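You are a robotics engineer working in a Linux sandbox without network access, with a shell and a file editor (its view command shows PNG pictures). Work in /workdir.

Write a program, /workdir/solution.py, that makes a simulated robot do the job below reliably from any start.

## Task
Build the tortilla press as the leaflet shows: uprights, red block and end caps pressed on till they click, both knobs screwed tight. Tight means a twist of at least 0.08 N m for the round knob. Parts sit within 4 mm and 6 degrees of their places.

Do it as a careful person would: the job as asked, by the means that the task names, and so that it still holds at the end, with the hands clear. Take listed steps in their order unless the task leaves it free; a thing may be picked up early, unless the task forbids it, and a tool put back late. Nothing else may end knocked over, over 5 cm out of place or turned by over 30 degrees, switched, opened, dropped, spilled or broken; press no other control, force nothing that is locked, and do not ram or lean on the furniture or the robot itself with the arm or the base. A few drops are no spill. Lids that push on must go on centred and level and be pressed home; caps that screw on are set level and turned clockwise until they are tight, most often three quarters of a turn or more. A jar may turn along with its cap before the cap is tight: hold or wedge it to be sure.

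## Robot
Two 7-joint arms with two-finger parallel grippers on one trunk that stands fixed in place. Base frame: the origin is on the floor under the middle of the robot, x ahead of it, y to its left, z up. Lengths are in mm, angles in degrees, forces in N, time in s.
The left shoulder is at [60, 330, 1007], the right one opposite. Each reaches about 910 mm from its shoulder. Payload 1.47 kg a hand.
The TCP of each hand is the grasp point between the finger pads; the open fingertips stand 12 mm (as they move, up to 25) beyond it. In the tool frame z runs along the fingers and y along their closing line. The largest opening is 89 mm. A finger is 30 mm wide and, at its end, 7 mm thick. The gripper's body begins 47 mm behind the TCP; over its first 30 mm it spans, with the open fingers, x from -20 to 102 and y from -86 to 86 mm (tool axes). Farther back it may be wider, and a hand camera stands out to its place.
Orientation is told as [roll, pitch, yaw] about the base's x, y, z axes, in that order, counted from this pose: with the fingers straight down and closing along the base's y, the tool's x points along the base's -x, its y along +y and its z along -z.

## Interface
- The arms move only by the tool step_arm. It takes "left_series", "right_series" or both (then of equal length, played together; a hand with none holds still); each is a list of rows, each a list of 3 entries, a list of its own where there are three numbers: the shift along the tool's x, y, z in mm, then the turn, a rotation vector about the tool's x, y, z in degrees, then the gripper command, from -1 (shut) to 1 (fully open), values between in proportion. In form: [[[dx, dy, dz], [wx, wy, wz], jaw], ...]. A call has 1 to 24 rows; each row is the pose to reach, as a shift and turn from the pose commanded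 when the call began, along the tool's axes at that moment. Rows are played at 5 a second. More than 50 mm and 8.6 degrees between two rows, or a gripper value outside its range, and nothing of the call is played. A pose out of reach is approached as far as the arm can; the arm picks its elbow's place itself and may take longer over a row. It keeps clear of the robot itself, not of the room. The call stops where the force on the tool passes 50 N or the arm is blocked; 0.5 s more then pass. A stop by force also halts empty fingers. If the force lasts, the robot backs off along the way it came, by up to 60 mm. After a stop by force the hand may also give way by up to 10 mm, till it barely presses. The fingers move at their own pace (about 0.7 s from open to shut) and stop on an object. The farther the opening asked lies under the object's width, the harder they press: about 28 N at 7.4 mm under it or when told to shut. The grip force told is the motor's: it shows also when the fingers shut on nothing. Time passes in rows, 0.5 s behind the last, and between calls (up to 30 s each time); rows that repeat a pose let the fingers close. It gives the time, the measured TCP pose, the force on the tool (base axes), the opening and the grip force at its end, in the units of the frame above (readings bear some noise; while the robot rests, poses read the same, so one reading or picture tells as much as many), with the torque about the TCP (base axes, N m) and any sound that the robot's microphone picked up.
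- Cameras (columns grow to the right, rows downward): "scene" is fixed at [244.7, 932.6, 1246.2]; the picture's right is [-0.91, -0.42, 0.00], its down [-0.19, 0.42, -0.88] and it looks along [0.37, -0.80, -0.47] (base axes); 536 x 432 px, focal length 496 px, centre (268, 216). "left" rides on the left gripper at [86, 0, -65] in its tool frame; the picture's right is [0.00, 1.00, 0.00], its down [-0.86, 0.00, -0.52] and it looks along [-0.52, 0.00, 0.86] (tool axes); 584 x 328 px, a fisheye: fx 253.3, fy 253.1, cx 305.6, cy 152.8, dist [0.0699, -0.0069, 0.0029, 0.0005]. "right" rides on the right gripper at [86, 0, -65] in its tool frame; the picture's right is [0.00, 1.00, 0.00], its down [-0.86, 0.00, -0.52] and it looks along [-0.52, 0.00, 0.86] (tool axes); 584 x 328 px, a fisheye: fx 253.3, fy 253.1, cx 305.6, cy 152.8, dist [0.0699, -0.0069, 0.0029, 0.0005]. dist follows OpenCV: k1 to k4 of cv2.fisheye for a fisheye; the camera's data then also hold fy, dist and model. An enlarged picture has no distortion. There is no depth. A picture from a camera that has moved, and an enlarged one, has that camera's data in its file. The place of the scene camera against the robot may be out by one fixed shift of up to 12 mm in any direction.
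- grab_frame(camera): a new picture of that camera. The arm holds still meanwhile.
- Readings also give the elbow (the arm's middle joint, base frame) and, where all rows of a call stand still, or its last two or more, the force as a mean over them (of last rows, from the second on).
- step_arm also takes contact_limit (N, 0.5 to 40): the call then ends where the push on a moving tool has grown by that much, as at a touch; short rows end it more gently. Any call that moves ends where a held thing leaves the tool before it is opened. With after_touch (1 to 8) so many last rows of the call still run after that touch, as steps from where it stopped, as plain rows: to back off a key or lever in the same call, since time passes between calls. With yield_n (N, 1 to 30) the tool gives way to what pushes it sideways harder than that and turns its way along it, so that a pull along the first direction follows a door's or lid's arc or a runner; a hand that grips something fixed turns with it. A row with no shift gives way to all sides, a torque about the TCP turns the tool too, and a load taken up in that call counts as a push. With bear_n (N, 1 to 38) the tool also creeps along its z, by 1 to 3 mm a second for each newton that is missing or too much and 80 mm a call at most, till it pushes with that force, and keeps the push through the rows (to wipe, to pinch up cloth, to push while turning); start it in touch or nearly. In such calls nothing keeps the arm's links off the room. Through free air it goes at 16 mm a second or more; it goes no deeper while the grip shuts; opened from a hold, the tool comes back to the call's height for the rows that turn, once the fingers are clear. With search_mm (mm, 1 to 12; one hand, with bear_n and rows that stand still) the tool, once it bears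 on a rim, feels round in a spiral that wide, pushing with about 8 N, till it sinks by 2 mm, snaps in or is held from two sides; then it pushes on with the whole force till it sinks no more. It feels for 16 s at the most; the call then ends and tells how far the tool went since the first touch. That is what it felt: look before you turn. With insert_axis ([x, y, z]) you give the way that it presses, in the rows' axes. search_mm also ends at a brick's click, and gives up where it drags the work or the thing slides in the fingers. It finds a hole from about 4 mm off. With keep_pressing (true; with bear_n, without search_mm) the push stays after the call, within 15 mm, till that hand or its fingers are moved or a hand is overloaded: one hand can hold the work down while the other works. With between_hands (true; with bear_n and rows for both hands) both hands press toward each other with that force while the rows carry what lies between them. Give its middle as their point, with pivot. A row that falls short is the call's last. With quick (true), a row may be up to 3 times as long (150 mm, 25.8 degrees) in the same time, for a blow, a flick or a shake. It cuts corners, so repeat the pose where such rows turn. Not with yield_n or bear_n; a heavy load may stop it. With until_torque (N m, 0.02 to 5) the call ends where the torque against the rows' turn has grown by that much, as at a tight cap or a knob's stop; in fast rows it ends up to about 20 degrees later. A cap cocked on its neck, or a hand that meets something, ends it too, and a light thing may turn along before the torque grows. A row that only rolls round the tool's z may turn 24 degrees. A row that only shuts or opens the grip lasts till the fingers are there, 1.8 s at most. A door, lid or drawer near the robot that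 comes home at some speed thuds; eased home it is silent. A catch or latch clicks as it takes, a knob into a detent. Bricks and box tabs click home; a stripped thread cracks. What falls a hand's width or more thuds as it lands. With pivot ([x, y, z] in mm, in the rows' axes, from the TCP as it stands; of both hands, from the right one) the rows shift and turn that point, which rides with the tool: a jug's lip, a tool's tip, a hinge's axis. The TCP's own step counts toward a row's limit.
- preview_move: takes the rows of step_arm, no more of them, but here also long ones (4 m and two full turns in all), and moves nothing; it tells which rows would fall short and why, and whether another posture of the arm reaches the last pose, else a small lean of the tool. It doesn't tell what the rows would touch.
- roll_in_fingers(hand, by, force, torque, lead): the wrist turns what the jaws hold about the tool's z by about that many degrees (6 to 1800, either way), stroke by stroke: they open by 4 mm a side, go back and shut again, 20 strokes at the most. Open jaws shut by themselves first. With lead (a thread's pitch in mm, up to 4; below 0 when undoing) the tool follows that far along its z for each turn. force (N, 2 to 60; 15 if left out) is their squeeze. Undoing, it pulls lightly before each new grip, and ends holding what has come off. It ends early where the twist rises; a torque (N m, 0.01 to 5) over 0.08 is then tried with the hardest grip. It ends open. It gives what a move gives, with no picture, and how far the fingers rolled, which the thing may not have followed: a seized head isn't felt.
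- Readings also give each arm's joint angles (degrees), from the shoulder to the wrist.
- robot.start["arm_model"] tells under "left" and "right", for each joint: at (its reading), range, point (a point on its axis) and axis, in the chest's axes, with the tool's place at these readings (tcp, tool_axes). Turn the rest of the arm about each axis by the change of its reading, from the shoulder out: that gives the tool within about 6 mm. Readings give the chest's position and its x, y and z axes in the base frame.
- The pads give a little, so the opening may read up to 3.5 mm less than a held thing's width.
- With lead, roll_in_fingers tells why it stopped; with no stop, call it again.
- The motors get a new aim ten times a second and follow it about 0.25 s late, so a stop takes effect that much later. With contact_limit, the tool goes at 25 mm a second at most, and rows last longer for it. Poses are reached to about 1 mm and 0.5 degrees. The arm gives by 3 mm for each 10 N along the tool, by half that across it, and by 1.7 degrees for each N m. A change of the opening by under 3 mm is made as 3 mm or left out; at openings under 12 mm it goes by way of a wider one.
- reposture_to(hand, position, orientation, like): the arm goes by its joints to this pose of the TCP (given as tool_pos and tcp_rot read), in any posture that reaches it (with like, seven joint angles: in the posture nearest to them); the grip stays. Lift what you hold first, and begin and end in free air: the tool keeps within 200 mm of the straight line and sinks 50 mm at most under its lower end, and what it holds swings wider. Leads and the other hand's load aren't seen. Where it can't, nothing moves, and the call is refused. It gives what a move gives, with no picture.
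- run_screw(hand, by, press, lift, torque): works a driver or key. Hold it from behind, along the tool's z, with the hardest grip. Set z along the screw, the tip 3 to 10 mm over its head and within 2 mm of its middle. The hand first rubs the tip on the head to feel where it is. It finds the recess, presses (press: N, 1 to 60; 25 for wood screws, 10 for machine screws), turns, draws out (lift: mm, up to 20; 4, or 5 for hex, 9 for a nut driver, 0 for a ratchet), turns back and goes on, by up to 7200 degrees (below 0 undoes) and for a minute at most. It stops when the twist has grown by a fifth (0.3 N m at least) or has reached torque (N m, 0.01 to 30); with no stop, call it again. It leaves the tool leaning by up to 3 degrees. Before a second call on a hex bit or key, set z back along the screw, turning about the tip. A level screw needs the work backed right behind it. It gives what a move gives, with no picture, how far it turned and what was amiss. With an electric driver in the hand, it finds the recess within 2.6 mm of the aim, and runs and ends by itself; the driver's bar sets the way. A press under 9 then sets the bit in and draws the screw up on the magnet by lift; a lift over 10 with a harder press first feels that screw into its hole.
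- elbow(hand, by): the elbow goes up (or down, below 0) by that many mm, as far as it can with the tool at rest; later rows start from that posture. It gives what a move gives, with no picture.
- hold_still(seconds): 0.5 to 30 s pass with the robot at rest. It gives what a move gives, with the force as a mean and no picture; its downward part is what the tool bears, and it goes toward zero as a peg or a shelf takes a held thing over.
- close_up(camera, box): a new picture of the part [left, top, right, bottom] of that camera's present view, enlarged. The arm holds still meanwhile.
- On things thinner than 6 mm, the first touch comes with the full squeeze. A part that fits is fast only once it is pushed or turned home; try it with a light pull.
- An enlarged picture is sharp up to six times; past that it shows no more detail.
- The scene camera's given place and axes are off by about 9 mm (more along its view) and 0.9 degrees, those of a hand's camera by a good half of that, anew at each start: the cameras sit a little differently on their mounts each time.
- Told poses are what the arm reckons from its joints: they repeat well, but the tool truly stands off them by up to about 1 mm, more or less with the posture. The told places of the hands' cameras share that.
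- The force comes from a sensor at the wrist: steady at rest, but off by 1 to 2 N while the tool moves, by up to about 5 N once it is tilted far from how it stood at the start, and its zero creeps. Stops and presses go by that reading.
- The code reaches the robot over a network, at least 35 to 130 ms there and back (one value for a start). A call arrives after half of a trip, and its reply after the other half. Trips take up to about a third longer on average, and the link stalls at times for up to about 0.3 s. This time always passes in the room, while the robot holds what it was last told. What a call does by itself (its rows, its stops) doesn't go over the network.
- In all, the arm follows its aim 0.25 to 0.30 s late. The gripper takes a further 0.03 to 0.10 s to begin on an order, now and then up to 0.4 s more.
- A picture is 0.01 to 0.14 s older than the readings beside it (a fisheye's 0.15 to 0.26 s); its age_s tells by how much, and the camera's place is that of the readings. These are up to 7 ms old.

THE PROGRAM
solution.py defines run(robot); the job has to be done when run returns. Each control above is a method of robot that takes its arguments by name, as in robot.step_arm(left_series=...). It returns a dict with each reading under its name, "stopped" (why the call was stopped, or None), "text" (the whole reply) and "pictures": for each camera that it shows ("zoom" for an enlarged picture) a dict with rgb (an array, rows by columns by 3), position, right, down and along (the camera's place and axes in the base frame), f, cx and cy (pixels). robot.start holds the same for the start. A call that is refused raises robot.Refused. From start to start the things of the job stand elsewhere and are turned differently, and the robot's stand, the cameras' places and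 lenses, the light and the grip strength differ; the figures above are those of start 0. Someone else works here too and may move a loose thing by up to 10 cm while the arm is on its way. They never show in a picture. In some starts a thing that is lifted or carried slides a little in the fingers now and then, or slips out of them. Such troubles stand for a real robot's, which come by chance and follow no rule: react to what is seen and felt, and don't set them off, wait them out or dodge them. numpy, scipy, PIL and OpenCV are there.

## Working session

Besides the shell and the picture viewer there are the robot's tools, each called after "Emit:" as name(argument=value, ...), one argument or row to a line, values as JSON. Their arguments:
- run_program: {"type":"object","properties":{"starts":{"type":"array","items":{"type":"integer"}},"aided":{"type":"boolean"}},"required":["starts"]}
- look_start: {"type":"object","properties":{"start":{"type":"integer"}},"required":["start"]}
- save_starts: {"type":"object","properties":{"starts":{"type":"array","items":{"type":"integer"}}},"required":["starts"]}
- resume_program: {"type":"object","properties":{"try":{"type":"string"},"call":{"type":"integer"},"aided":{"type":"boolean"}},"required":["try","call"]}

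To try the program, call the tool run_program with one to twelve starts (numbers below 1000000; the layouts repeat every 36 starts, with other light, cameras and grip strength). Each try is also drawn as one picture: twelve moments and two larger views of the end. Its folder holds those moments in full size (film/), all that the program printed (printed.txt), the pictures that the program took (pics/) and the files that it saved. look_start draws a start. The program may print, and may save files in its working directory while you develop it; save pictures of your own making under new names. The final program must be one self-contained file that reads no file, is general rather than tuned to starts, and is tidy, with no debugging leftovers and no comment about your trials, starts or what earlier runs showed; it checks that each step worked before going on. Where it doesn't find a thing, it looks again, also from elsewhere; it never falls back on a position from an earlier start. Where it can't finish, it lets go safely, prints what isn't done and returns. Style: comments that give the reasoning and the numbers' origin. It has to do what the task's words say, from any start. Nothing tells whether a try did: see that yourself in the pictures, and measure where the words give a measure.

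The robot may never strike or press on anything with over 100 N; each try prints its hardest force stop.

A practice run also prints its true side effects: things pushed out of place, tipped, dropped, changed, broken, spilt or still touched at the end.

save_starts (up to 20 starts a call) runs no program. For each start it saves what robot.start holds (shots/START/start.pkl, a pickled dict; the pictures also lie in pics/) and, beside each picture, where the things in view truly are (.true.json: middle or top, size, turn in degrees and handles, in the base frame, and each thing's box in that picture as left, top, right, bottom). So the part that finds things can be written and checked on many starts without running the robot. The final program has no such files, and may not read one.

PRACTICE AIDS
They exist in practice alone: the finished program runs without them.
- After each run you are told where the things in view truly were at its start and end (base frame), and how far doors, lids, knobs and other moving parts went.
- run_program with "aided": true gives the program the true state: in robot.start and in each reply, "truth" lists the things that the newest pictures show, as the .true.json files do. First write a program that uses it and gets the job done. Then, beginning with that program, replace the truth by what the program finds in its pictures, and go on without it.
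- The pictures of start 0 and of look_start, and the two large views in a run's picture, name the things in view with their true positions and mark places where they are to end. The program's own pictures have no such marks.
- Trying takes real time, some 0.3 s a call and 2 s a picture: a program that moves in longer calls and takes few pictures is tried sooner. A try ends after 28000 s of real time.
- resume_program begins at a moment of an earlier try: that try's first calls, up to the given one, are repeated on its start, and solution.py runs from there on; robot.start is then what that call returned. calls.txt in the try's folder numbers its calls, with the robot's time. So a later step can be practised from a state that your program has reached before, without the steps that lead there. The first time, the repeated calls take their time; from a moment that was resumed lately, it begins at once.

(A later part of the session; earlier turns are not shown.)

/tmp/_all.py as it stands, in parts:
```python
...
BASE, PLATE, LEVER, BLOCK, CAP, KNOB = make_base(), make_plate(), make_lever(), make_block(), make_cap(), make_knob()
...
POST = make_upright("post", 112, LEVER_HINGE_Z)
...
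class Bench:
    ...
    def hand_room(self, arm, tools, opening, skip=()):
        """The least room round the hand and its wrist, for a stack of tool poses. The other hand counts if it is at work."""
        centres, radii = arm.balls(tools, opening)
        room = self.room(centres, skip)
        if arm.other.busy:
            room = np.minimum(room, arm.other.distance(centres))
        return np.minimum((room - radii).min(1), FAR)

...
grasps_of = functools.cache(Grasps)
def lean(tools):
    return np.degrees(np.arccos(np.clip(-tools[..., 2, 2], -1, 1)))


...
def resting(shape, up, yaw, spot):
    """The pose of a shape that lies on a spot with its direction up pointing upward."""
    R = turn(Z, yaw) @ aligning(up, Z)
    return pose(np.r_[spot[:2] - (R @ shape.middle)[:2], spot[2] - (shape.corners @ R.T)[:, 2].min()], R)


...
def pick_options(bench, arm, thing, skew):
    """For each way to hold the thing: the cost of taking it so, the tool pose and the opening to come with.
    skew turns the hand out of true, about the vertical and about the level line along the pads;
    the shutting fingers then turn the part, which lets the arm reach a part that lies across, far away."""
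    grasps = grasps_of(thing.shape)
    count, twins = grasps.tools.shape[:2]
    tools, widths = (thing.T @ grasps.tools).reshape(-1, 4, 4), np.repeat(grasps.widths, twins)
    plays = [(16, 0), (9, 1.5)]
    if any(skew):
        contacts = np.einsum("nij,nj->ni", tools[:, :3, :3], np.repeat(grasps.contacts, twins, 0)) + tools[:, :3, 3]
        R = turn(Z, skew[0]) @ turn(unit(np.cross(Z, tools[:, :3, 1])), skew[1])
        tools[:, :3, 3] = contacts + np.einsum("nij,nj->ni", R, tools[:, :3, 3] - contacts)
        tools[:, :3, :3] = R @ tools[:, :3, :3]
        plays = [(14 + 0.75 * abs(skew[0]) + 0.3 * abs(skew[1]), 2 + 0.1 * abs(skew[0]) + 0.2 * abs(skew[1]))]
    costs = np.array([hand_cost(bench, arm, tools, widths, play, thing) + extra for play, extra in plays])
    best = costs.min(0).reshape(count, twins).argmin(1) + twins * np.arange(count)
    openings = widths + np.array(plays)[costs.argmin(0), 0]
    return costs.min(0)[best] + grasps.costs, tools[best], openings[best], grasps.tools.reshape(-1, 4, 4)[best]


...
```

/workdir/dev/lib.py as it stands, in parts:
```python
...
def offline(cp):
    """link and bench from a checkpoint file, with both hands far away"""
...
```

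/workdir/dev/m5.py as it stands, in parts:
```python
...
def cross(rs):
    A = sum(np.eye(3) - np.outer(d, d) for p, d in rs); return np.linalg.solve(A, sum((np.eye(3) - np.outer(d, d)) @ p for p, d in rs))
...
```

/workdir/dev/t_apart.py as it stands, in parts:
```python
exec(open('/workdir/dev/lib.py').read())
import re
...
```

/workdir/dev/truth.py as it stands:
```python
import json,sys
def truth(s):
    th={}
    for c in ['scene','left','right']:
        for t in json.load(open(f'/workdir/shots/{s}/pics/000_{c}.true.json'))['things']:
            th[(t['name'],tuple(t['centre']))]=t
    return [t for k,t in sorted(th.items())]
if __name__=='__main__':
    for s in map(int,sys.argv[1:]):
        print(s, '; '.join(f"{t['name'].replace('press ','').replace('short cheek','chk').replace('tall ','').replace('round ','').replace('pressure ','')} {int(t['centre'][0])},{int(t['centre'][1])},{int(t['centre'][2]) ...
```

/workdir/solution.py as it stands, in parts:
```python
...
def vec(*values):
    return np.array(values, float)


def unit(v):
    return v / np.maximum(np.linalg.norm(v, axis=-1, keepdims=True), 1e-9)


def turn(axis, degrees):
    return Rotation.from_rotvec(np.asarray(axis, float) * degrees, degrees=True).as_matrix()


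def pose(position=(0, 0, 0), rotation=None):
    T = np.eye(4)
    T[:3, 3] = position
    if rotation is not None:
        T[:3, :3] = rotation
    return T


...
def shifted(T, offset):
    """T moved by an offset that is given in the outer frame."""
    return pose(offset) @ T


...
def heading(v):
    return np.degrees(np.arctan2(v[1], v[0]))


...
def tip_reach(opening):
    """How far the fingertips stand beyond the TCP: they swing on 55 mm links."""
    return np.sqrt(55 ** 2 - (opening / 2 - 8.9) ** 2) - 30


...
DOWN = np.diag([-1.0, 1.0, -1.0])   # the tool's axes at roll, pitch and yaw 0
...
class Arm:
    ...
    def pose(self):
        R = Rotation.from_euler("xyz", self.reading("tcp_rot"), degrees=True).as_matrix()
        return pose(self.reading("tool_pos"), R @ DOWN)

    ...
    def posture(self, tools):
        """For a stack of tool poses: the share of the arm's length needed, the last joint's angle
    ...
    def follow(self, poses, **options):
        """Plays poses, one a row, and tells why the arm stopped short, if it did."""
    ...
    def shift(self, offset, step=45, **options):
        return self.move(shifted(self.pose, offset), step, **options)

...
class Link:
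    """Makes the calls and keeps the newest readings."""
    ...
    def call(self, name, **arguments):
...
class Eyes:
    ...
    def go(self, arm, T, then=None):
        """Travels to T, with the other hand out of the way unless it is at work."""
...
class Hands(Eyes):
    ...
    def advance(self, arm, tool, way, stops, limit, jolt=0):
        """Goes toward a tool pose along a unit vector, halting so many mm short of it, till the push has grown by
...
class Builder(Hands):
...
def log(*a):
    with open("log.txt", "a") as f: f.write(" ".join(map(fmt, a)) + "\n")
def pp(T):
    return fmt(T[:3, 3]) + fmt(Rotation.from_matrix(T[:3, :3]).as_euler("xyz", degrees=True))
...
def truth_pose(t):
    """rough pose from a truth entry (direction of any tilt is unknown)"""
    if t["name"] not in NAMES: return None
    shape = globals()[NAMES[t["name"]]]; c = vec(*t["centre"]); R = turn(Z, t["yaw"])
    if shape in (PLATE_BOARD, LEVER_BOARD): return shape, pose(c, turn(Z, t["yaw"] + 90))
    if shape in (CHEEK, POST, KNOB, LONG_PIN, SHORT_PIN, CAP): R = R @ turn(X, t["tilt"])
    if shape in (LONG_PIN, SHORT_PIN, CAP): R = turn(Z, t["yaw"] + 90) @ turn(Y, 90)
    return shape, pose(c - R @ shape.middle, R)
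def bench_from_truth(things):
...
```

```bash
cd /workdir; ls runs/031_start9/film runs/031_start9/ov_*pick_post* runs/031_start18/ov_*inspect_post* | head -40; grep -n "checkpoint" runs/031_start9/log.txt | cut -c1-70; sed -n 125,175p src/c_parts.py
```

```text
runs/031_start18/ov_1052_inspect_post.jpg
runs/031_start18/ov_1092_inspect_post.jpg
runs/031_start18/ov_1135_inspect_post.jpg
runs/031_start18/ov_1204_inspect_post.jpg
runs/031_start18/ov_1277_inspect_post.jpg
runs/031_start18/ov_1335_inspect_post.jpg
runs/031_start18/ov_1411_inspect_post.jpg
runs/031_start18/ov_146_inspect_post.jpg
runs/031_start18/ov_162_inspect_post.jpg
runs/031_start18/ov_532_inspect_post.jpg
runs/031_start18/ov_571_inspect_post.jpg
runs/031_start18/ov_646_inspect_post.jpg
runs/031_start18/ov_686_inspect_post.jpg
runs/031_start18/ov_751_inspect_post.jpg
runs/031_start18/ov_819_inspect_post.jpg
runs/031_start18/ov_875_inspect_post.jpg
runs/031_start9/ov_586_pick_post.jpg
runs/031_start9/ov_611_pick_post.jpg
runs/031_start9/ov_641_pick_post.jpg
runs/031_start9/ov_696_pick_post.jpg
runs/031_start9/ov_722_pick_post.jpg
runs/031_start9/ov_747_pick_post.jpg
runs/031_start9/ov_778_pick_post.jpg

runs/031_start9/film:
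00_0s.png
01_53s.png
02_134s.png
03_275s.png
04_432s.png
05_688s.png
06_947s.png
07_1182s.png
08_1453s.png
09_1986s.png
10_2452s.png
11_3011s.png
53:== checkpoint 231 finding the kit t = 353.50 MB 367 cpu 114 05:59
62:== checkpoint 266 setting the base straight t = 410.60 MB 367 cpu 1
74:== checkpoint 309 taken cheek t = 476.70 MB 367 cpu 132 06:02
100:== checkpoint 349 the first cheek t = 532.10 MB 367 cpu 136 06:03
153:== checkpoint 534 taken cheek t = 877.00 MB 367 cpu 243 06:12
183:== checkpoint 577 the second cheek t = 932.70 MB 367 cpu 246 06:13
204:== checkpoint 645 taken post t = 1077.20 MB 367 cpu 302 06:17
230:== checkpoint 688 the first post t = 1141.20 MB 367 cpu 305 06:19
259:== checkpoint 782 taken post t = 1338.80 MB 367 cpu 378 06:22
289:== checkpoint 826 the second post t = 1400.30 MB 367 cpu 381 06:24
305:== checkpoint 877 taken plate t = 1472.70 MB 367 cpu 390 06:25
322:== checkpoint 917 the plate t = 1530.80 MB 367 cpu 394 06:26
334:== checkpoint 951 taken long pin t = 1575.10 MB 367 cpu 397 06:27
360:== checkpoint 995 the long pin t = 1648.50 MB 367 cpu 401 06:28
365:== checkpoint 1014 taken block t = 1676.50 MB 367 cpu 402 06:29
396:== checkpoint 1057 the block t = 1733.00 MB 367 cpu 406 06:30
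408:== checkpoint 1090 taken lever t = 1775.30 MB 367 cpu 412 06:30
424:== checkpoint 1127 the lever t = 1833.10 MB 367 cpu 417 06:32
436:== checkpoint 1159 taken short pin t = 1872.20 MB 367 cpu 420 06:3
453:== checkpoint 1186 the short pin t = 1917.00 MB 367 cpu 424 06:33
470:== checkpoint 1239 taken cap t = 1989.90 MB 367 cpu 433 06:34
479:== checkpoint 1259 backed t = 2021.90 MB 367 cpu 437 06:35
496:== checkpoint 1277 the short pins cap t = 2042.40 MB 367 cpu 437 0
513:== checkpoint 1333 taken cap t = 2128.70 MB 367 cpu 455 06:37
523:== checkpoint 1357 backed t = 2163.90 MB 367 cpu 459 06:38
548:== checkpoint 1383 the long pins cap t = 2192.60 MB 367 cpu 459 06
558:== checkpoint 1414 taken knob t = 2233.70 MB 367 cpu 464 06:39
568:== checkpoint 1434 knob set t = 2261.20 MB 367 cpu 467 06:40
633:== checkpoint 1574 the plates knob t = 2723.80 MB 367 cpu 469 06:4
641:== checkpoint 1596 taken knob t = 2755.70 MB 367 cpu 472 06:50
657:== checkpoint 1620 knob set t = 2786.70 MB 367 cpu 476 06:50
679:== checkpoint 1668 the levers knob t = 3004.70 MB 367 cpu 478 06:5
    """A 330 x 240 mm tray, origin in the middle of its top, with its low frames and rests."""
    s = Shape(name, 8)
    s.box((-165, -120, -10), (165, 120, 0), 1.0)
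    for x, y in itertools.product(np.linspace(-150, 150, 7), np.linspace(-105, 105, 5)):
        s.spot("yellow", vec(x, y, 0), Z)
    for x, y, length, width, height in fittings:
        s.box((x - length / 2, y - width / 2, 0), (x + length / 2, y + width / 2, height), weight=2)
    return kit_part(s, "yellow", 1, [Z], [], 0)


def make_leaflet():
    """An A3 card that leans back by 27 degrees; z runs up along it from the middle of its lower edge."""
    s = Shape("leaflet", 12)
    s.box((0, -210, 0), (3, 210, 297), weight=0)
    s.box((3, -210, 26), (50, 210, 297), weight=0)      # the stand behind it
    s.line(vec(0, -210, 0), vec(0, 210, 0), -X, -Z)
    for side in (-1, 1):    # only its lower part is in the pictures that look down on the table
        s.line(vec(0, side * 210, 0), vec(0, side * 210, 110), -X, side * Y, weight=2)
    for y in np.linspace(-200, 200, 11):
        s.spot("pale", vec(0, y, 5), -X)
        s.spot("pale", vec(0, y, 14), -X)
        s.spot("tinted", vec(-12, y, -6), -X, 2)    # the table before it
    return kit_part(s, "pale", 1, [turn(Y, -27) @ Z], [], 0)


def make_clutter():
    """A column of space over a spot where gloves or a cloth lie; they are about 100 mm high."""
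    s = Shape("clutter")
    s.box((-20, -20, 0), (20, 20, 100), weight=0)
    return kit_part(s, "gaudy", 1, [Z], [], 0)


LEAFLET, CLUTTER = make_leaflet(), make_clutter()
BASE, PLATE, LEVER, BLOCK, CAP, KNOB = make_base(), make_plate(), make_lever(), make_block(), make_cap(), make_knob()
CHEEK = make_upright("cheek", 68, PLATE_HINGE_Z)
POST = make_upright("post", 112, LEVER_HINGE_Z)
LONG_PIN, SHORT_PIN = make_pin("long pin", 94), make_pin("short pin", 80)
PLATE_BOARD = make_board("plate board", [(-125, 5, 28, 45, 10), (-125, 75, 28, 45, 10), (90, -87, 56, 32, 16)])
LEVER_BOARD = make_board("lever board", [(130, 88, 28, 45, 10), (130, 19, 28, 45, 10),
                                         (27, 88, 7, 28, 5), (26, 34, 7, 28, 5)])

KIT = {PLATE: 1, LEVER: 1, LONG_PIN: 1, SHORT_PIN: 1, POST: 2, CHEEK: 2, BLOCK: 1, KNOB: 2, CAP: 2}    # largest first

# Where each part belongs, in the press frame.
ALONG_PIN = turn(X, -90)
SEATS = {CHEEK: [pose((-HINGE_X, y, 34 - MORTISE_DEPTH)) for y in (CHEEK_Y, -CHEEK_Y)],
         POST: [pose((HINGE_X, y, 56 - MORTISE_DEPTH)) for y in (POST_Y, -POST_Y)],
         PLATE: [pose()],
         LONG_PIN: [pose((-HINGE_X, -CHEEK_Y - 9, PLATE_HINGE_Z), ALONG_PIN)],
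         BLOCK: [pose((-15, 0, 38))],
         LEVER: [pose((HINGE_X - 112.5, 0, LEVER_HINGE_Z))],
```

```bash
cd /workdir; python3 dev/st.py 1500 runs/031_start9/film/{00_0s,06_947s,07_1182s,08_1453s,09_1986s,11_3011s}.png 2>&1 | tail -1; cat dev/st.py; sed -n 290,296p runs/031_start9/log.txt | cut -c1-200; grep -n "lever\|pin" runs/031_start9/log.txt | grep "inspect\|plan" | cut -c1-150
```

```text
import sys
from PIL import Image
# st.py maxwidth files... : packs pictures into rows -> /tmp/m.jpg
W = int(sys.argv[1]); ims = [Image.open(f).convert("RGB") for f in sys.argv[2:]]
x = y = h = 0; pos = []
for i in ims:
    if x and x + i.width > W: x, y, h = 0, y + h, 0
    pos.append((x, y)); x += i.width; h = max(h, i.height)
M = Image.new("RGB", (max(p[0] + i.width for p, i in zip(pos, ims)), y + h))
for p, i in zip(pos, ims): M.paste(i, p)
M.save("/tmp/m.jpg", quality=90)
plan plate left 2.19 [693.3 366.5 797.4][-179.8 -0.1 0.4] 60.00 True
  flat 0.37 0.37 [0 -0.1 0 -0.1 0.5 -0.1]
  pick fit 0.37 [0.2 -2.6 0.2 -0.2 0.2 -2.1]
TROUBLE the plate is not where it was
unwind left [-9.9 18.7 14.6 104.7 -21.4 49.2 -118.4] False
search plate ((0.72 0.69))
unwind left [-10 19.6 -0.8 102.4 16.6 50.4 114.4] False
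20:inspect lever 2 0.81 [659.1 -469.4 764.1][-1.2 -4.3 113.8] (1.38 2.73)
23:inspect long pin 2 0.75 [620.1 -249.9 761.3][-94.8 -87.3 -87.4] (1.52 1.03)
27:inspect short pin 2 0.76 [618 -304.3 760.6][-103.2 -88.4 -79.1] (1.31 1.77)
323:plan long pin right 5.96 [602.2 -250.2 783.3][177.3 -0.2 177.8] 36.00 True
329:inspect long pin 2 0.73 [586.7 -269.2 760.5][90.7 -89.7 81.7] (38.67 6.20)
330:plan long pin right 7.98 [568.8 -266.7 782.5][179.7 0 -7.6] 36.00 True
397:plan lever right 1.31 [659.4 -471.3 788.7][-178.8 4.3 -66.2] 46.00 True
402:inspect lever 2 0.84 [606.9 -494.9 762][-3.8 -3.7 130.6] (58.14 16.89)
403:plan lever right 1.73 [610.4 -501.1 782.4][-176 18.7 -48.3] 46.00 True
425:plan short pin right 5.50 [594.4 -303.9 781.9][-178.4 -14.6 -2.7] 36.00 True
431:inspect short pin 2 0.71 [579.1 -323.4 760.9][102.8 -87.1 69.7] (43.31 6.76)
432:plan short pin right 6.23 [561.6 -320 783.1][-177.2 -0.6 172.5] 36.00 True
```

View /tmp/m.jpg

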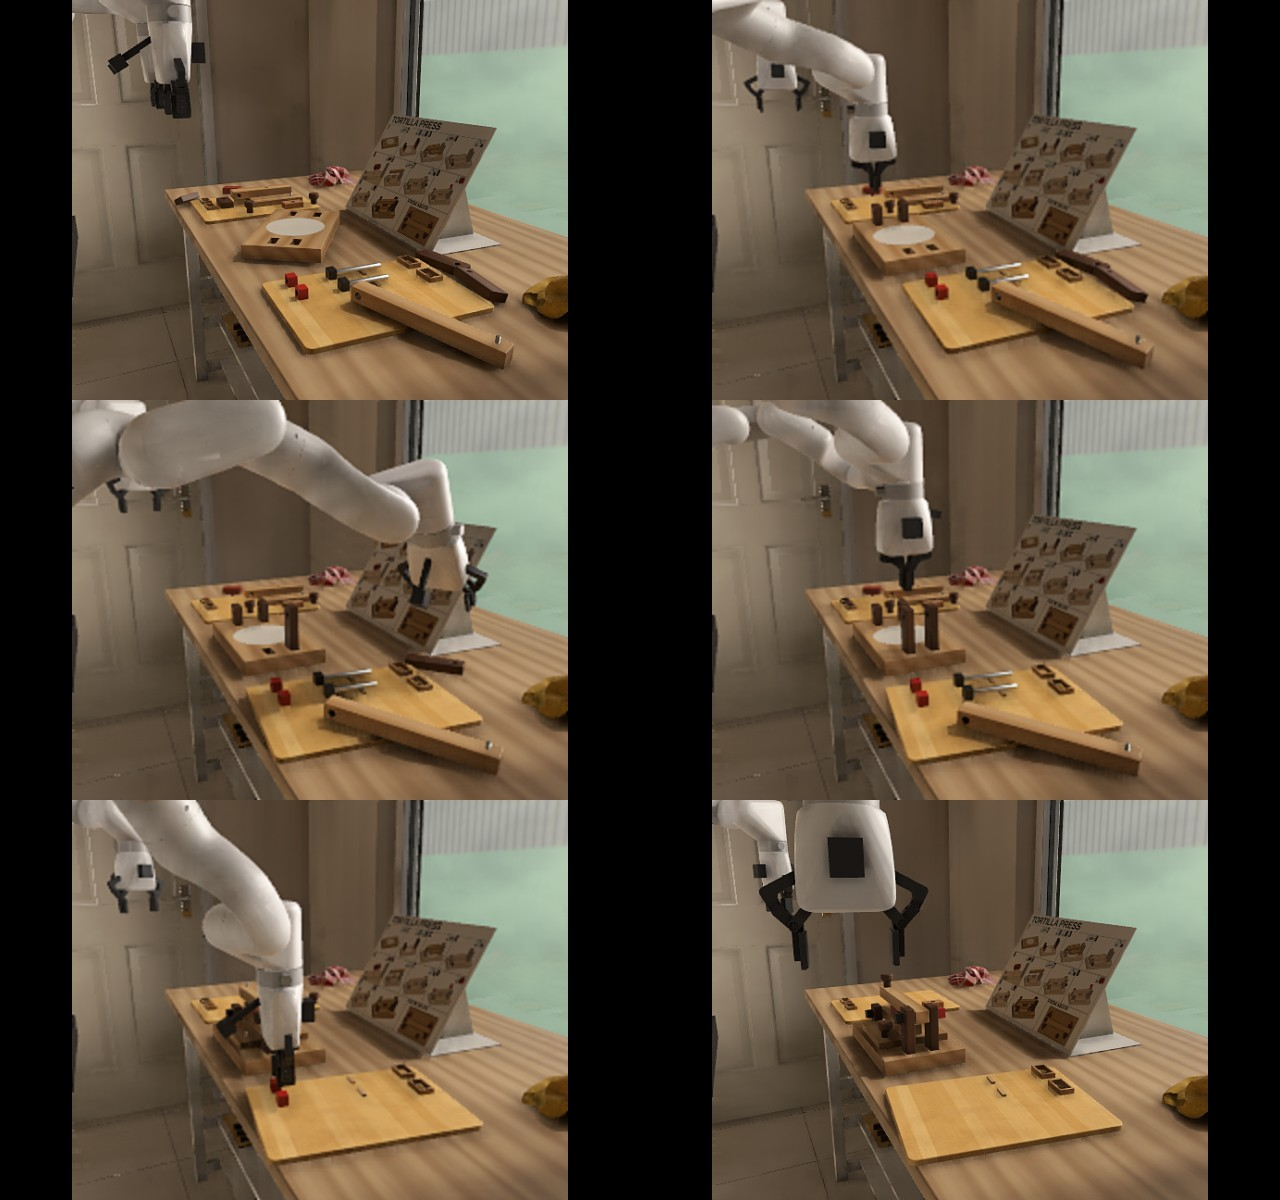

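```bash
cd /workdir; python3 dev/truth.py 0 18 23 | tr ';' '\n' | grep "post\|lever"; cat dev/build.py; ls dev/x*.py; cat dev/x9.py 2>/dev/null | head -40; sed -n 120,140p dev/debug.py; sed -n 1,200p src/b_shape.py | grep -n "def \|^[A-Z_]* =" ; python3 dev/st.py 1500 runs/031_start18/ov_146_inspect_post.jpg runs/031_start18/ov_162_inspect_post.jpg runs/031_start23/ov_*inspect_post.jpg >/dev/null; python3 dev/st.py 1200 runs/031_start18/ov_146_inspect_post.jpg $(ls runs/031_start23/ov_1??_inspect_post.jpg)
```

```text
 lever 626,-433,767 y66 t4 top793
 post 758,-142,749 y84 t90 top758
 post 861,-269,749 y-165 t90 top758
 lever 593,-431,768 y-12 t0 top787
 post 837,-363,754 y-162 t90 top768
 post 859,-290,749 y-156 t90 top758
 lever 739,-473,768 y176 t0 top787
 post 726,-252,755 y-91 t91 top770
 post 880,-376,755 y19 t93 top770
"""build.py [final | extra files... [checkpoint.json]]: concatenates src/*.py into solution.py"""
import sys, glob, json
args = sys.argv[1:]
text = "".join(open(f).read() for f in sorted(glob.glob('/workdir/src/*.py')))
if args[:1] == ['final']:
    text = "".join(l for l in text.splitlines(True) if not l.rstrip().endswith('# DEBUG'))
else:
    text += open('/workdir/dev/debug.py').read() + "".join("\n\n" + open(f).read() for f in args if f.endswith('.py'))
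    for f in args:
        if f.endswith('.json'):
            extra = dict(lens=dict(f=253.3, fy=253.1, cx=305.6, cy=152.8, dist=[0.0699, -0.0069, 0.0029, 0.0005]),
                         arm_model=__import__('pickle').load(open('/workdir/shots/0/start.pkl', 'rb'))['arm_model'])
            text += f"\nRESUME = ({json.load(open(f))!r}, {extra!r})\n"
open('/workdir/solution.py', 'w').write(text)
compile(text, 'solution.py', 'exec')
print(len(text.splitlines()), 'lines')
dev/x1.py
dev/x2.py
dev/x3.py
dev/x4.py
dev/x5.py
def resumed(builder, steps):
    if RESUME is None: return builder, steps
    link, bench = start_up(builder.link.robot)
    builder = Builder(link, bench); builder.centre = bench.press[:3, 3]
    steps = list(builder.steps())
    return builder, steps[len(bench.mounted) + (len(bench.mounted) > 1 or abs(wrap(heading(bench.press[:3, 0]) + 90)) < 9):]
def prepare_start(robot):
    if RESUME is not None:
        extra = RESUME[1]
        robot.start.setdefault("pictures", {})
        for side in ("left", "right"): robot.start["pictures"][side] = dict(extra["lens"], rgb=np.zeros((328, 584, 3)))
        robot.start["arm_model"] = extra["arm_model"]
_run = run
def run(robot):
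    prepare_start(robot)
    try: _run(robot)
    except Enough: log("enough troubles")
7:COLOURS = ("wood", "yellow", "brown", "red", "black", "pale", "steel", "hole", "gaudy", "tinted")
8:FLAT = 1e-3                     # length of the second normal of an edge that has no second face
16:    def __init__(self, name, spacing=4.0):
20:    def line(self, a, b, n1, n2, rounding=0.0, weight=1.0, kind=PLAIN):
27:    def ring(self, centre, normal, radius, side=1.0, rounding=0.0, weight=1.0, kind=PLAIN):
36:    def hole(self, centre, normal, radius, weight=1.0):
40:    def spot(self, colour, point, normal, weight=1.0):
43:    def box(self, low, high, rounding=0.0, weight=1.0, colour=None):
56:    def rod(self, x, y, z0, z1, radius, weight=1.0, kind=PLAIN, colour=None):
66:    def done(self):
80:    def distance(self, points):
88:    def hides(self, points, eye, grow):
107:    def seen_spots(self, eye):
111:    def edges(self, eye):
```

View /tmp/m.jpg

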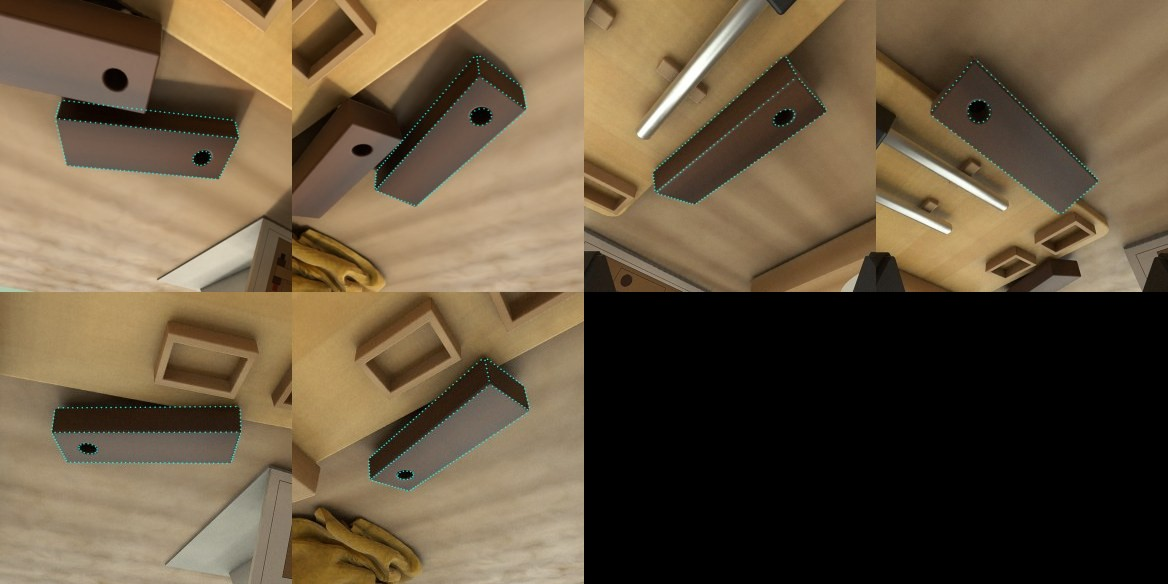

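```bash
cd /workdir; cp solution.py /tmp/solution_031.py; cat > dev/x10.py <<'EOF'
def run(robot):
    link = Link(robot); link.truth = robot.start["truth"]
    bench = bench_from_truth(robot.start["truth"]); b = Builder(link, bench); arm = link.arms[1]
    def posts():
        link.call("hold_still", seconds=0.5); link.call("grab_frame", camera="scene")
        ps = [t for t in link.truth if t["name"] == "tall post"]
        bd = [t for t in link.truth if t["name"] == "press lever board"]
        log([(t["centre"], t["yaw"], t["tilt"]) for t in ps + bd])
        return ps
    far = max(posts(), key=lambda t: t["centre"][0])
    def drag(end, way, N, lean_=48):
        t = min(posts(), key=lambda t: np.linalg.norm(vec(*t["centre"]) - far["centre"])); far.update(t)
        T = truth_pose(t)[1]; axis = T[:3, 2] * (1, 1, 0); axis = axis * np.sign(axis[1])
        c = T[:3, 3] + end * axis + 9 * Z
        out = unit((c - arm.shoulder) * (1, 1, 0))
        R = turn(Z, heading(out)) @ turn(Y, -lean_) @ turn(Z, 180) @ DOWN
        tool = pose(c - R @ vec(-15, 0, tip_reach(0)), R)
        log("drag", end, way, N, pp(tool), arm.posture(tool)[:2], R[:, 0])
        arm.asked_opening = 0
        b.go(arm, shifted(tool, 25 * Z), tool)
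        idle = arm.force
        left = b.advance(arm, tool, -Z, (12, -10), 2.5)
        p = arm.pose; n = int(np.linalg.norm(way) / 7) + 1; dz = 0
        for k in range(n + 1):
            f = arm.force - idle
            log("   ", k, arm.pose[:3, 3] - p[:3, 3], f)
            dz = arm.pose[2, 3] - p[2, 3] + np.clip(0.25 * (f[2] - N), -1.5, 1.5)
            T1 = shifted(p, vec(*way, 0) * k / n + dz * Z)
            arm.follow([T1, T1])
        log("    end", arm.pose[:3, 3] - p[:3, 3], arm.force - idle)
        arm.shift(40 * Z)
    drag(-40, (25, 0), 4)
    drag(40, (-25, 0), 4)
    drag(-40, (20, 10), 3)
    drag(0, (0, -40), 4)
    drag(40, (-20, 20), 6)
    posts()
EOF
python3 dev/build.py dev/x10.py
```

```text
2759 lines
```

Emit:
run_program(
  starts=[0,23],
  aided=true,
)

```text
start 0: the program ran to its end; ended at 98 s after 70 calls; force stops 0; side effects: none; picture: runs/032_start0/film.png
truly, at the start (base frame, mm): press base middle [651.0, 66.0, 757.0], turned 76.0 degrees; press plate middle [660.0, 489.0, 769.0], turned 59.0 degrees; press lever middle [626.0, -433.0, 767.0], turned 66.0 degrees; long pin middle [649.0, -197.0, 760.0], turned -90.0 degrees; short pin middle [642.0, -251.0, 760.0], turned -90.0 degrees; short cheek middle [465.0, 414.0, 757.0], turned 128.0 degrees; short cheek middle [596.0, 330.0, 759.0], turned -174.0 degrees; tall post middle [861.0, -269.0, 749.0], turned -165.0 degrees; tall post middle [758.0, -142.0, 749.0], turned 84.0 degrees; pressure block middle [730.0, 298.0, 769.0], turned 0.0 degrees; red end cap middle [524.0, -197.0, 760.0], turned -90.0 degrees; red end cap middle [524.0, -251.0, 760.0], turned -90.0 degrees; round knob middle [510.0, 528.0, 756.0], turned -82.0 degrees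; round knob middle [516.0, 311.0, 766.0], turned 75.0 degrees; press plate board middle [640.0, 385.0, 750.0], turned -90.0 degrees
truly, at the end (base frame, mm): press base middle [651.0, 66.0, 757.0], turned 76.0 degrees; press plate middle [660.0, 489.0, 769.0], turned 59.0 degrees; press lever middle [626.0, -433.0, 767.0], turned 66.0 degrees; long pin middle [649.0, -197.0, 760.0], turned -90.0 degrees; short pin middle [642.0, -251.0, 760.0], turned -90.0 degrees; short cheek middle [465.0, 414.0, 757.0], turned 128.0 degrees; short cheek middle [596.0, 330.0, 759.0], turned -174.0 degrees; tall post middle [854.0, -285.0, 749.0], turned -150.0 degrees; tall post middle [758.0, -142.0, 749.0], turned 84.0 degrees; pressure block middle [730.0, 298.0, 769.0], turned 0.0 degrees; red end cap middle [524.0, -197.0, 760.0], turned -90.0 degrees; red end cap middle [524.0, -251.0, 760.0], turned -90.0 degrees; round knob middle [510.0, 528.0, 756.0], turned -82.0 degrees; round knob middle [516.0, 311.0, 766.0], turned 75.0 degrees; press lever board middle [640.0, -285.0, 750.0], turned -90.0 degrees; yellow t-shirt middle [969.0, -484.0, 775.0], its own corners (two of the hem, then the upper outer ends) [[889.0, -480.0, 742.0], [964.0, -462.0, 741.0], [986.0, -583.0, 741.0], [909.0, -412.0, 743.0]], the middle of its top edge [1061.0, -537.0, 742.0], 17% lying open

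start 23: the program ran to its end; ended at 101 s after 73 calls; force stops 0; side effects: none; picture: runs/032_start23/film.png
truly, at the start (base frame, mm): press base middle [710.0, -12.0, 757.0], turned -175.0 degrees; press plate middle [808.0, 383.0, 769.0], turned -17.0 degrees; press lever middle [739.0, -473.0, 768.0], turned 176.0 degrees; long pin middle [700.0, -299.0, 760.0], turned -88.0 degrees; short pin middle [695.0, -353.0, 760.0], turned -88.0 degrees; short cheek middle [561.0, 420.0, 756.0], turned -124.0 degrees; short cheek middle [617.0, 331.0, 759.0], turned 133.0 degrees; tall post middle [726.0, -252.0, 755.0], turned -91.0 degrees; tall post middle [880.0, -376.0, 755.0], turned 19.0 degrees; pressure block middle [546.0, 325.0, 766.0], turned 2.0 degrees; red end cap middle [575.0, -304.0, 760.0], turned -88.0 degrees; red end cap middle [577.0, -358.0, 760.0], turned -88.0 degrees; round knob middle [567.0, 241.0, 766.0], turned 136.0 degrees; round knob middle [719.0, 207.0, 766.0], turned 69.0 degrees; press plate board middle [690.0, 285.0, 750.0], turned -90.0 degrees
truly, at the end (base frame, mm): press base middle [710.0, -12.0, 757.0], turned -175.0 degrees; press plate middle [808.0, 383.0, 769.0], turned -17.0 degrees; press lever middle [738.0, -474.0, 768.0], turned 175.0 degrees; long pin middle [699.0, -299.0, 760.0], turned -88.0 degrees; short pin middle [695.0, -353.0, 760.0], turned -88.0 degrees; short cheek middle [561.0, 420.0, 756.0], turned -124.0 degrees; short cheek middle [617.0, 331.0, 759.0], turned 133.0 degrees; tall post middle [726.0, -251.0, 755.0], turned -91.0 degrees; tall post middle [873.0, -406.0, 756.0], turned 15.0 degrees; pressure block middle [546.0, 325.0, 766.0], turned 2.0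 degrees; red end cap middle [575.0, -304.0, 760.0], turned -88.0 degrees; red end cap middle [577.0, -358.0, 760.0], turned -88.0 degrees; round knob middle [567.0, 241.0, 766.0], turned 136.0 degrees; round knob middle [719.0, 207.0, 766.0], turned 69.0 degrees; press lever board middle [694.0, -387.0, 750.0], turned -88.0 degrees; yellow t-shirt middle [1019.0, -585.0, 775.0], its own corners (two of the hem, then the upper outer ends) [[938.0, -580.0, 742.0], [1014.0, -562.0, 741.0], [1035.0, -683.0, 741.0], [958.0, -512.0, 743.0]], the middle of its top edge [1111.0, -637.0, 742.0], 17% lying open
```

```bash
cd /workdir; for s in 0 23; do grep -v "advance\|unwind" runs/032_start$s/log.txt | sed 's/np.float64//g; s/\([0-9]\.[0-9]\)[0-9]*/\1/g; s/  */ /g' | cut -c1-150 | awk '/^\(\(/{if($0==p)next;p=$0}{print}' | head -48; done
```

```text
(((861.0 -269.0 749.0) -165.0 90) ((758.0 -142.0 749.0) 84.0 90))
drag -40 (25 0) 4 [863.4 -307.9 785.4][180 -48 1.6] (0.8 0.0) [0.7 0 0.7]
 0 [0 0 0] [0 -0.3 0.2]
 1 [0 0 0] [-0.4 -0.3 1.8]
 2 [5.9 -0.1 0.1] [-1.5 -0.2 3.4]
 3 [12.1 1 0.1] [-1.8 0.4 3.9]
 4 [18.9 -0.3 0.1] [-2 -0.2 3.7]
 end [25.5 -0.2 -0.2] [-2 0.4 3.8]
(((883.0 -270.0 749.0) -161.0 90) ((758.0 -142.0 749.0) 84.0 90) ((640.0 -285.0 750.0) -90.0 0))
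drag 40 (-25 0) 4 [862 -233.1 785.4][180 -48 6.9] (0.9 0.0) [0.7 0.1 0.7]
 0 [0 0 0] [0.6 0.1 0.9]
 1 [-0.1 0 0] [0 -0.1 2.2]
 2 [-5.7 0.1 -0.3] [1 -0.2 2.2]
 3 [-12.6 0.2 0] [1.5 0.5 3.2]
 4 [-19 -0.4 -0.2] [1.7 0.1 3.1]
 end [-24.5 -0.6 -0.2] [1.5 -0.3 3.3]
(((861.0 -270.0 749.0) -158.0 90) ((758.0 -142.0 749.0) 84.0 90) ((640.0 -285.0 750.0) -90.0 0))
drag -40 (20 10) 3 [868 -307.3 785.4][-180 -48 1.6] (0.9 0.0) [0.7 0 0.7]
 0 [0 0 0] [0.9 -0.3 1.1]
 1 [0 0 0] [0.7 -0.4 0.6]
 2 [4.7 2.1 0] [0.5 -0.2 1.9]
 3 [9.8 5.4 -0.1] [-0.6 -1 3]
 4 [14.6 8.2 0] [-0.8 -0.5 3.3]
 end [19.8 9.8 0] [-0.7 -0.4 2.7]
(((875.0 -264.0 749.0) -149.0 90) ((758.0 -142.0 749.0) 84.0 90) ((640.0 -285.0 750.0) -90.0 0))
drag 0 (0 -40) 4 [867 -264.6 785.4][180 -48 4.6] (0.9 0.0) [0.7 0.1 0.7]
 0 [0 0 0] [0.2 -0.1 1]
 1 [0 0 0] [-0.6 -0.3 2.4]
 2 [-0.3 -7.1 -0.2] [0.4 -1.1 2.8]
 3 [0 -12.8 -0.1] [0.1 -1 3.6]
 4 [0.2 -19.6 -0.3] [0.2 0.1 3.6]
 5 [0.4 -27.3 -0.2] [0.3 -1.1 3.6]
 6 [-0.5 -30.1 -0.2] [0.6 1.7 3.2]
 end [-0.2 -43.3 0] [-0.1 -0.2 3.8]
(((875.0 -307.0 749.0) -151.0 90) ((758.0 -142.0 749.0) 84.0 90) ((640.0 -285.0 750.0) -90.0 0))
drag 40 (-20 20) 6 [847.6 -272.6 785.4][180 -48 4.2] (0.8 0.0) [0.7 0 0.7]
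 0 [0 0 0] [0.2 -0.3 0.7]
 1 [0 0 -0.1] [-0.2 -0.2 2.2]
 2 [-3.8 4.7 0.1] [0.2 0.4 3.6]
 3 [-7.7 7.9 -0.2] [0.5 0.1 3.8]
 4 [-11.9 11.6 -0.2] [1.6 0.3 4.4]
 5 [-15.8 15.6 0] [1.5 0.1 5]
 end [-20.2 21.4 0] [-1 0.5 4.6]
(((854.0 -285.0 749.0) -150.0 90) ((758.0 -142.0 749.0) 84.0 90) ((640.0 -285.0 750.0) -90.0 0))
(((726.0 -252.0 755.0) -91.0 91) ((880.0 -376.0 755.0) 19.0 93))
drag -40 (25 0) 4 [885 -413 791.4][180 -48 -5.7] (0.9 0.0) [0.7 -0.1 0.7]
 0 [0 0 0] [0.3 -0.6 0.2]
 1 [-0.1 -0.1 -0.2] [-0.4 -0.6 1.7]
 2 [6.2 1.1 -1] [-0.2 -0.4 1.8]
 3 [12.5 -0.3 -2.3] [-0.1 -0.1 0.7]
 4 [18.5 0.1 -3.2] [0.2 -0.4 -0.3]
 end [25.2 -0.5 -3.4] [0.2 -0.3 0]
(((726.0 -252.0 755.0) -91.0 91) ((881.0 -377.0 755.0) 18.0 93) ((694.0 -387.0 750.0) -88.0 0))
drag 40 (-25 0) 4 [860.7 -338.9 791.4][180 -48 -0.6] (0.8 0.0) [0.7 0 0.7]
 0 [0 0 0] [0.1 -0.2 1]
 1 [-0.7 0 0.1] [0.1 0.1 2.2]
 2 [-5 -0.2 1.8] [2.2 0 3.5]
 3 [-13.3 -0.7 2.2] [0.2 0 5.4]
 4 [-18.5 -0.1 1.8] [2.3 -0.5 3.5]
 end [-24.4 0.2 1.9] [2.5 -0.3 3.8]
(((726.0 -252.0 755.0) -91.0 91) ((871.0 -376.0 756.0) 19.0 94) ((694.0 -387.0 750.0) -88.0 0))
drag -40 (20 10) 3 [876 -412.9 792.4][180 -48 -5.8] (0.9 0.0) [0.7 -0.1 0.7]
 0 [0 0 0] [0.4 0 0.5]
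 1 [0 0.1 -0.1] [-0.3 0 1.7]
 2 [5.1 2.1 -1.3] [-0.2 0.1 -0.3]
 3 [9.5 4.7 -1.4] [-0.3 0.1 -0.3]
 4 [14.7 7.5 -2.9] [-0.2 0.2 -0.2]
 end [20.1 10.3 -3.3] [-0.2 0 -0.1]
(((726.0 -252.0 755.0) -91.0 91) ((872.0 -376.0 756.0) 18.0 93) ((694.0 -387.0 750.0) -88.0 0))
drag 0 (0 -40) 4 [864 -375.5 792.4][180 -48 -3.2] (0.8 0.0) [0.7 0 0.7]
 0 [0 0 0] [0.4 -0.3 0.9]
 1 [-0.4 0.1 0.1] [0.3 -0.4 2.4]
 2 [0 -8 0.3] [0.4 -1 2.6]
 3 [-0.3 -9.1 0.1] [0.2 2.1 3.5]
 4 [0.6 -21.8 0.2] [0.6 0.5 3.4]
 5 [-0.5 -27.8 0.3] [0.7 -0.4 3.3]
 6 [0 -33.2 0.3] [0.6 -0.4 3.5]
 end [-0.2 -40.7 0.3] [-0.5 -0.9 3.9]
(((726.0 -251.0 755.0) -91.0 91) ((872.0 -417.0 756.0) 17.0 93) ((694.0 -387.0 750.0) -88.0 0))
drag 40 (-20 20) 6 [852.3 -378.3 792.4][180 -48 -3.5] (0.8 0.0) [0.7 0 0.7]
 0 [0 0 0] [0.2 0 0.9]
 1 [-0.5 0.2 0] [0.2 -0.9 2]
 2 [-3.6 5.9 -0.4] [0.4 0.9 3]
 3 [-6.7 6 -0.2] [2.4 -0.7 3.4]
 4 [-12.2 10.6 -0.2] [1.5 -1.4 3.6]
 5 [-16.2 15.1 -0.2] [1.9 -2.6 4.3]
 end [-19.2 20.1 -0.3] [1.6 -2.5 5.4]
(((726.0 -251.0 755.0) -91.0 91) ((873.0 -406.0 756.0) 15.0 93) ((694.0 -387.0 750.0) -88.0 0))
```

```bash
cd /workdir; cat > /tmp/map.py <<'EOF'
exec(open('/workdir/dev/lib.py').read())
link, bench = offline(sorted(glob.glob('/workdir/runs/031_start0/cp_*straight.json'))[0])
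arm = link.arms[1]
bench.things = [t for t in bench.things if t.shape is BASE]
G = grasps_of(POST)
def need(T, skews):
    best = 9
    for skew in skews:
        tools = (T @ G.tools).reshape(-1, 4, 4)
        if any(skew):
            contacts = np.einsum("nij,nj->ni", tools[:, :3, :3], np.repeat(G.contacts, 2, 0)) + tools[:, :3, 3]
            R = turn(Z, skew[0]) @ turn(unit(np.cross(Z, tools[:, :3, 1])), skew[1])
            tools[:, :3, 3] = contacts + np.einsum("nij,nj->ni", R, tools[:, :3, 3] - contacts)
            tools[:, :3, :3] = R @ tools[:, :3, :3]
        tools = tools[(lean(tools) < 62) & (np.repeat(G.widths, 2) == 36)]
        ok = bench.hand_room(arm, tools, 52 + .75 * abs(skew[0])) > 1.5
        if ok.any(): best = min(best, arm.posture(tools[ok])[0].min())
    return best
for name, skews in (("true", [(0, 0)]), ("tilt10", [(0, t) for t in (-10, 0, 10)]), ("skew12+tilt", list(itertools.product((-12, 0, 12), (-10, 0, 10))))):
    print(name)
    for r in (760, 790, 820, 850, 880):
        print(r, [round(need(resting(POST, Y, 90 + a, vec(60 + r, -330, 740)), skews), 2) for a in (0, 15, 30, 45, 60, 75, 90)])
print(len(G.tools), arm.shoulder)
EOF
python3 /tmp/map.py | sed 's/np.float64//g; s/[()]//g'; grep -n "STRETCH\|0\.9[0-9]" src/*.py | cut -c1-150
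```

```text
true
760 [0.76, 0.77, 0.81, 0.86, 0.93, 1.02, 1.05]
790 [0.8, 0.81, 0.85, 0.91, 0.98, 1.06, 1.1]
820 [0.85, 0.86, 0.9, 0.95, 1.02, 1.11, 1.15]
850 [0.89, 0.9, 0.94, 1.0, 1.07, 1.15, 1.19]
880 [0.94, 0.95, 0.99, 1.04, 1.11, 1.2, 1.24]
tilt10
760 [0.76, 0.77, 0.81, 0.85, 0.9, 0.96, 0.98]
790 [0.8, 0.81, 0.85, 0.9, 0.94, 1.0, 1.03]
820 [0.85, 0.86, 0.9, 0.94, 0.99, 1.05, 1.08]
850 [0.89, 0.9, 0.94, 0.99, 1.03, 1.09, 1.12]
880 [0.94, 0.95, 0.99, 1.03, 1.08, 1.14, 1.17]
skew12+tilt
760 [0.76, 0.76, 0.78, 0.83, 0.87, 0.92, 0.96]
790 [0.8, 0.8, 0.83, 0.87, 0.92, 0.97, 1.01]
820 [0.85, 0.85, 0.87, 0.92, 0.96, 1.01, 1.06]
850 [0.89, 0.9, 0.92, 0.96, 1.01, 1.06, 1.1]
880 [0.94, 0.94, 0.96, 1.01, 1.05, 1.1, 1.15]
4534 [  60.132 -329.876 1007.1  ]
src/b_shape.py:124:        seen &= np.abs((along * sight).sum(1)) < 0.95
src/d_vision.py:48:                "brown": ramp(hue, 0.47, 0.41) * ramp(bright, 0.95, 0.75) * ramp(vivid, 0.02, 0.12)
src/e_arm.py:37:        self.white = np.float32([1.07, 1.02, 0.91])     # warm daylight, until the disc has been seen
src/e_arm.py:141:        while self.posture(T)[0] > 0.95:
src/g_plan.py:59:    return np.where((lean(tools) > lean_limit) | (stretch > 0.965) | (stretch < 0.36), np.inf, cost)
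src/h_find.py:8:SURE, LIKELY = 0.7, 0.5     # from near by, right poses are judged 0.75 to 0.95, wrong ones mostly under 0.65
src/h_find.py:91:        span = 360 / len(shape.twins) if abs(up[2]) > 0.99 else 360
src/h_find.py:243:            round_share = (np.linalg.norm(rim - centre, axis=1) > 0.93 * radius).mean()
```

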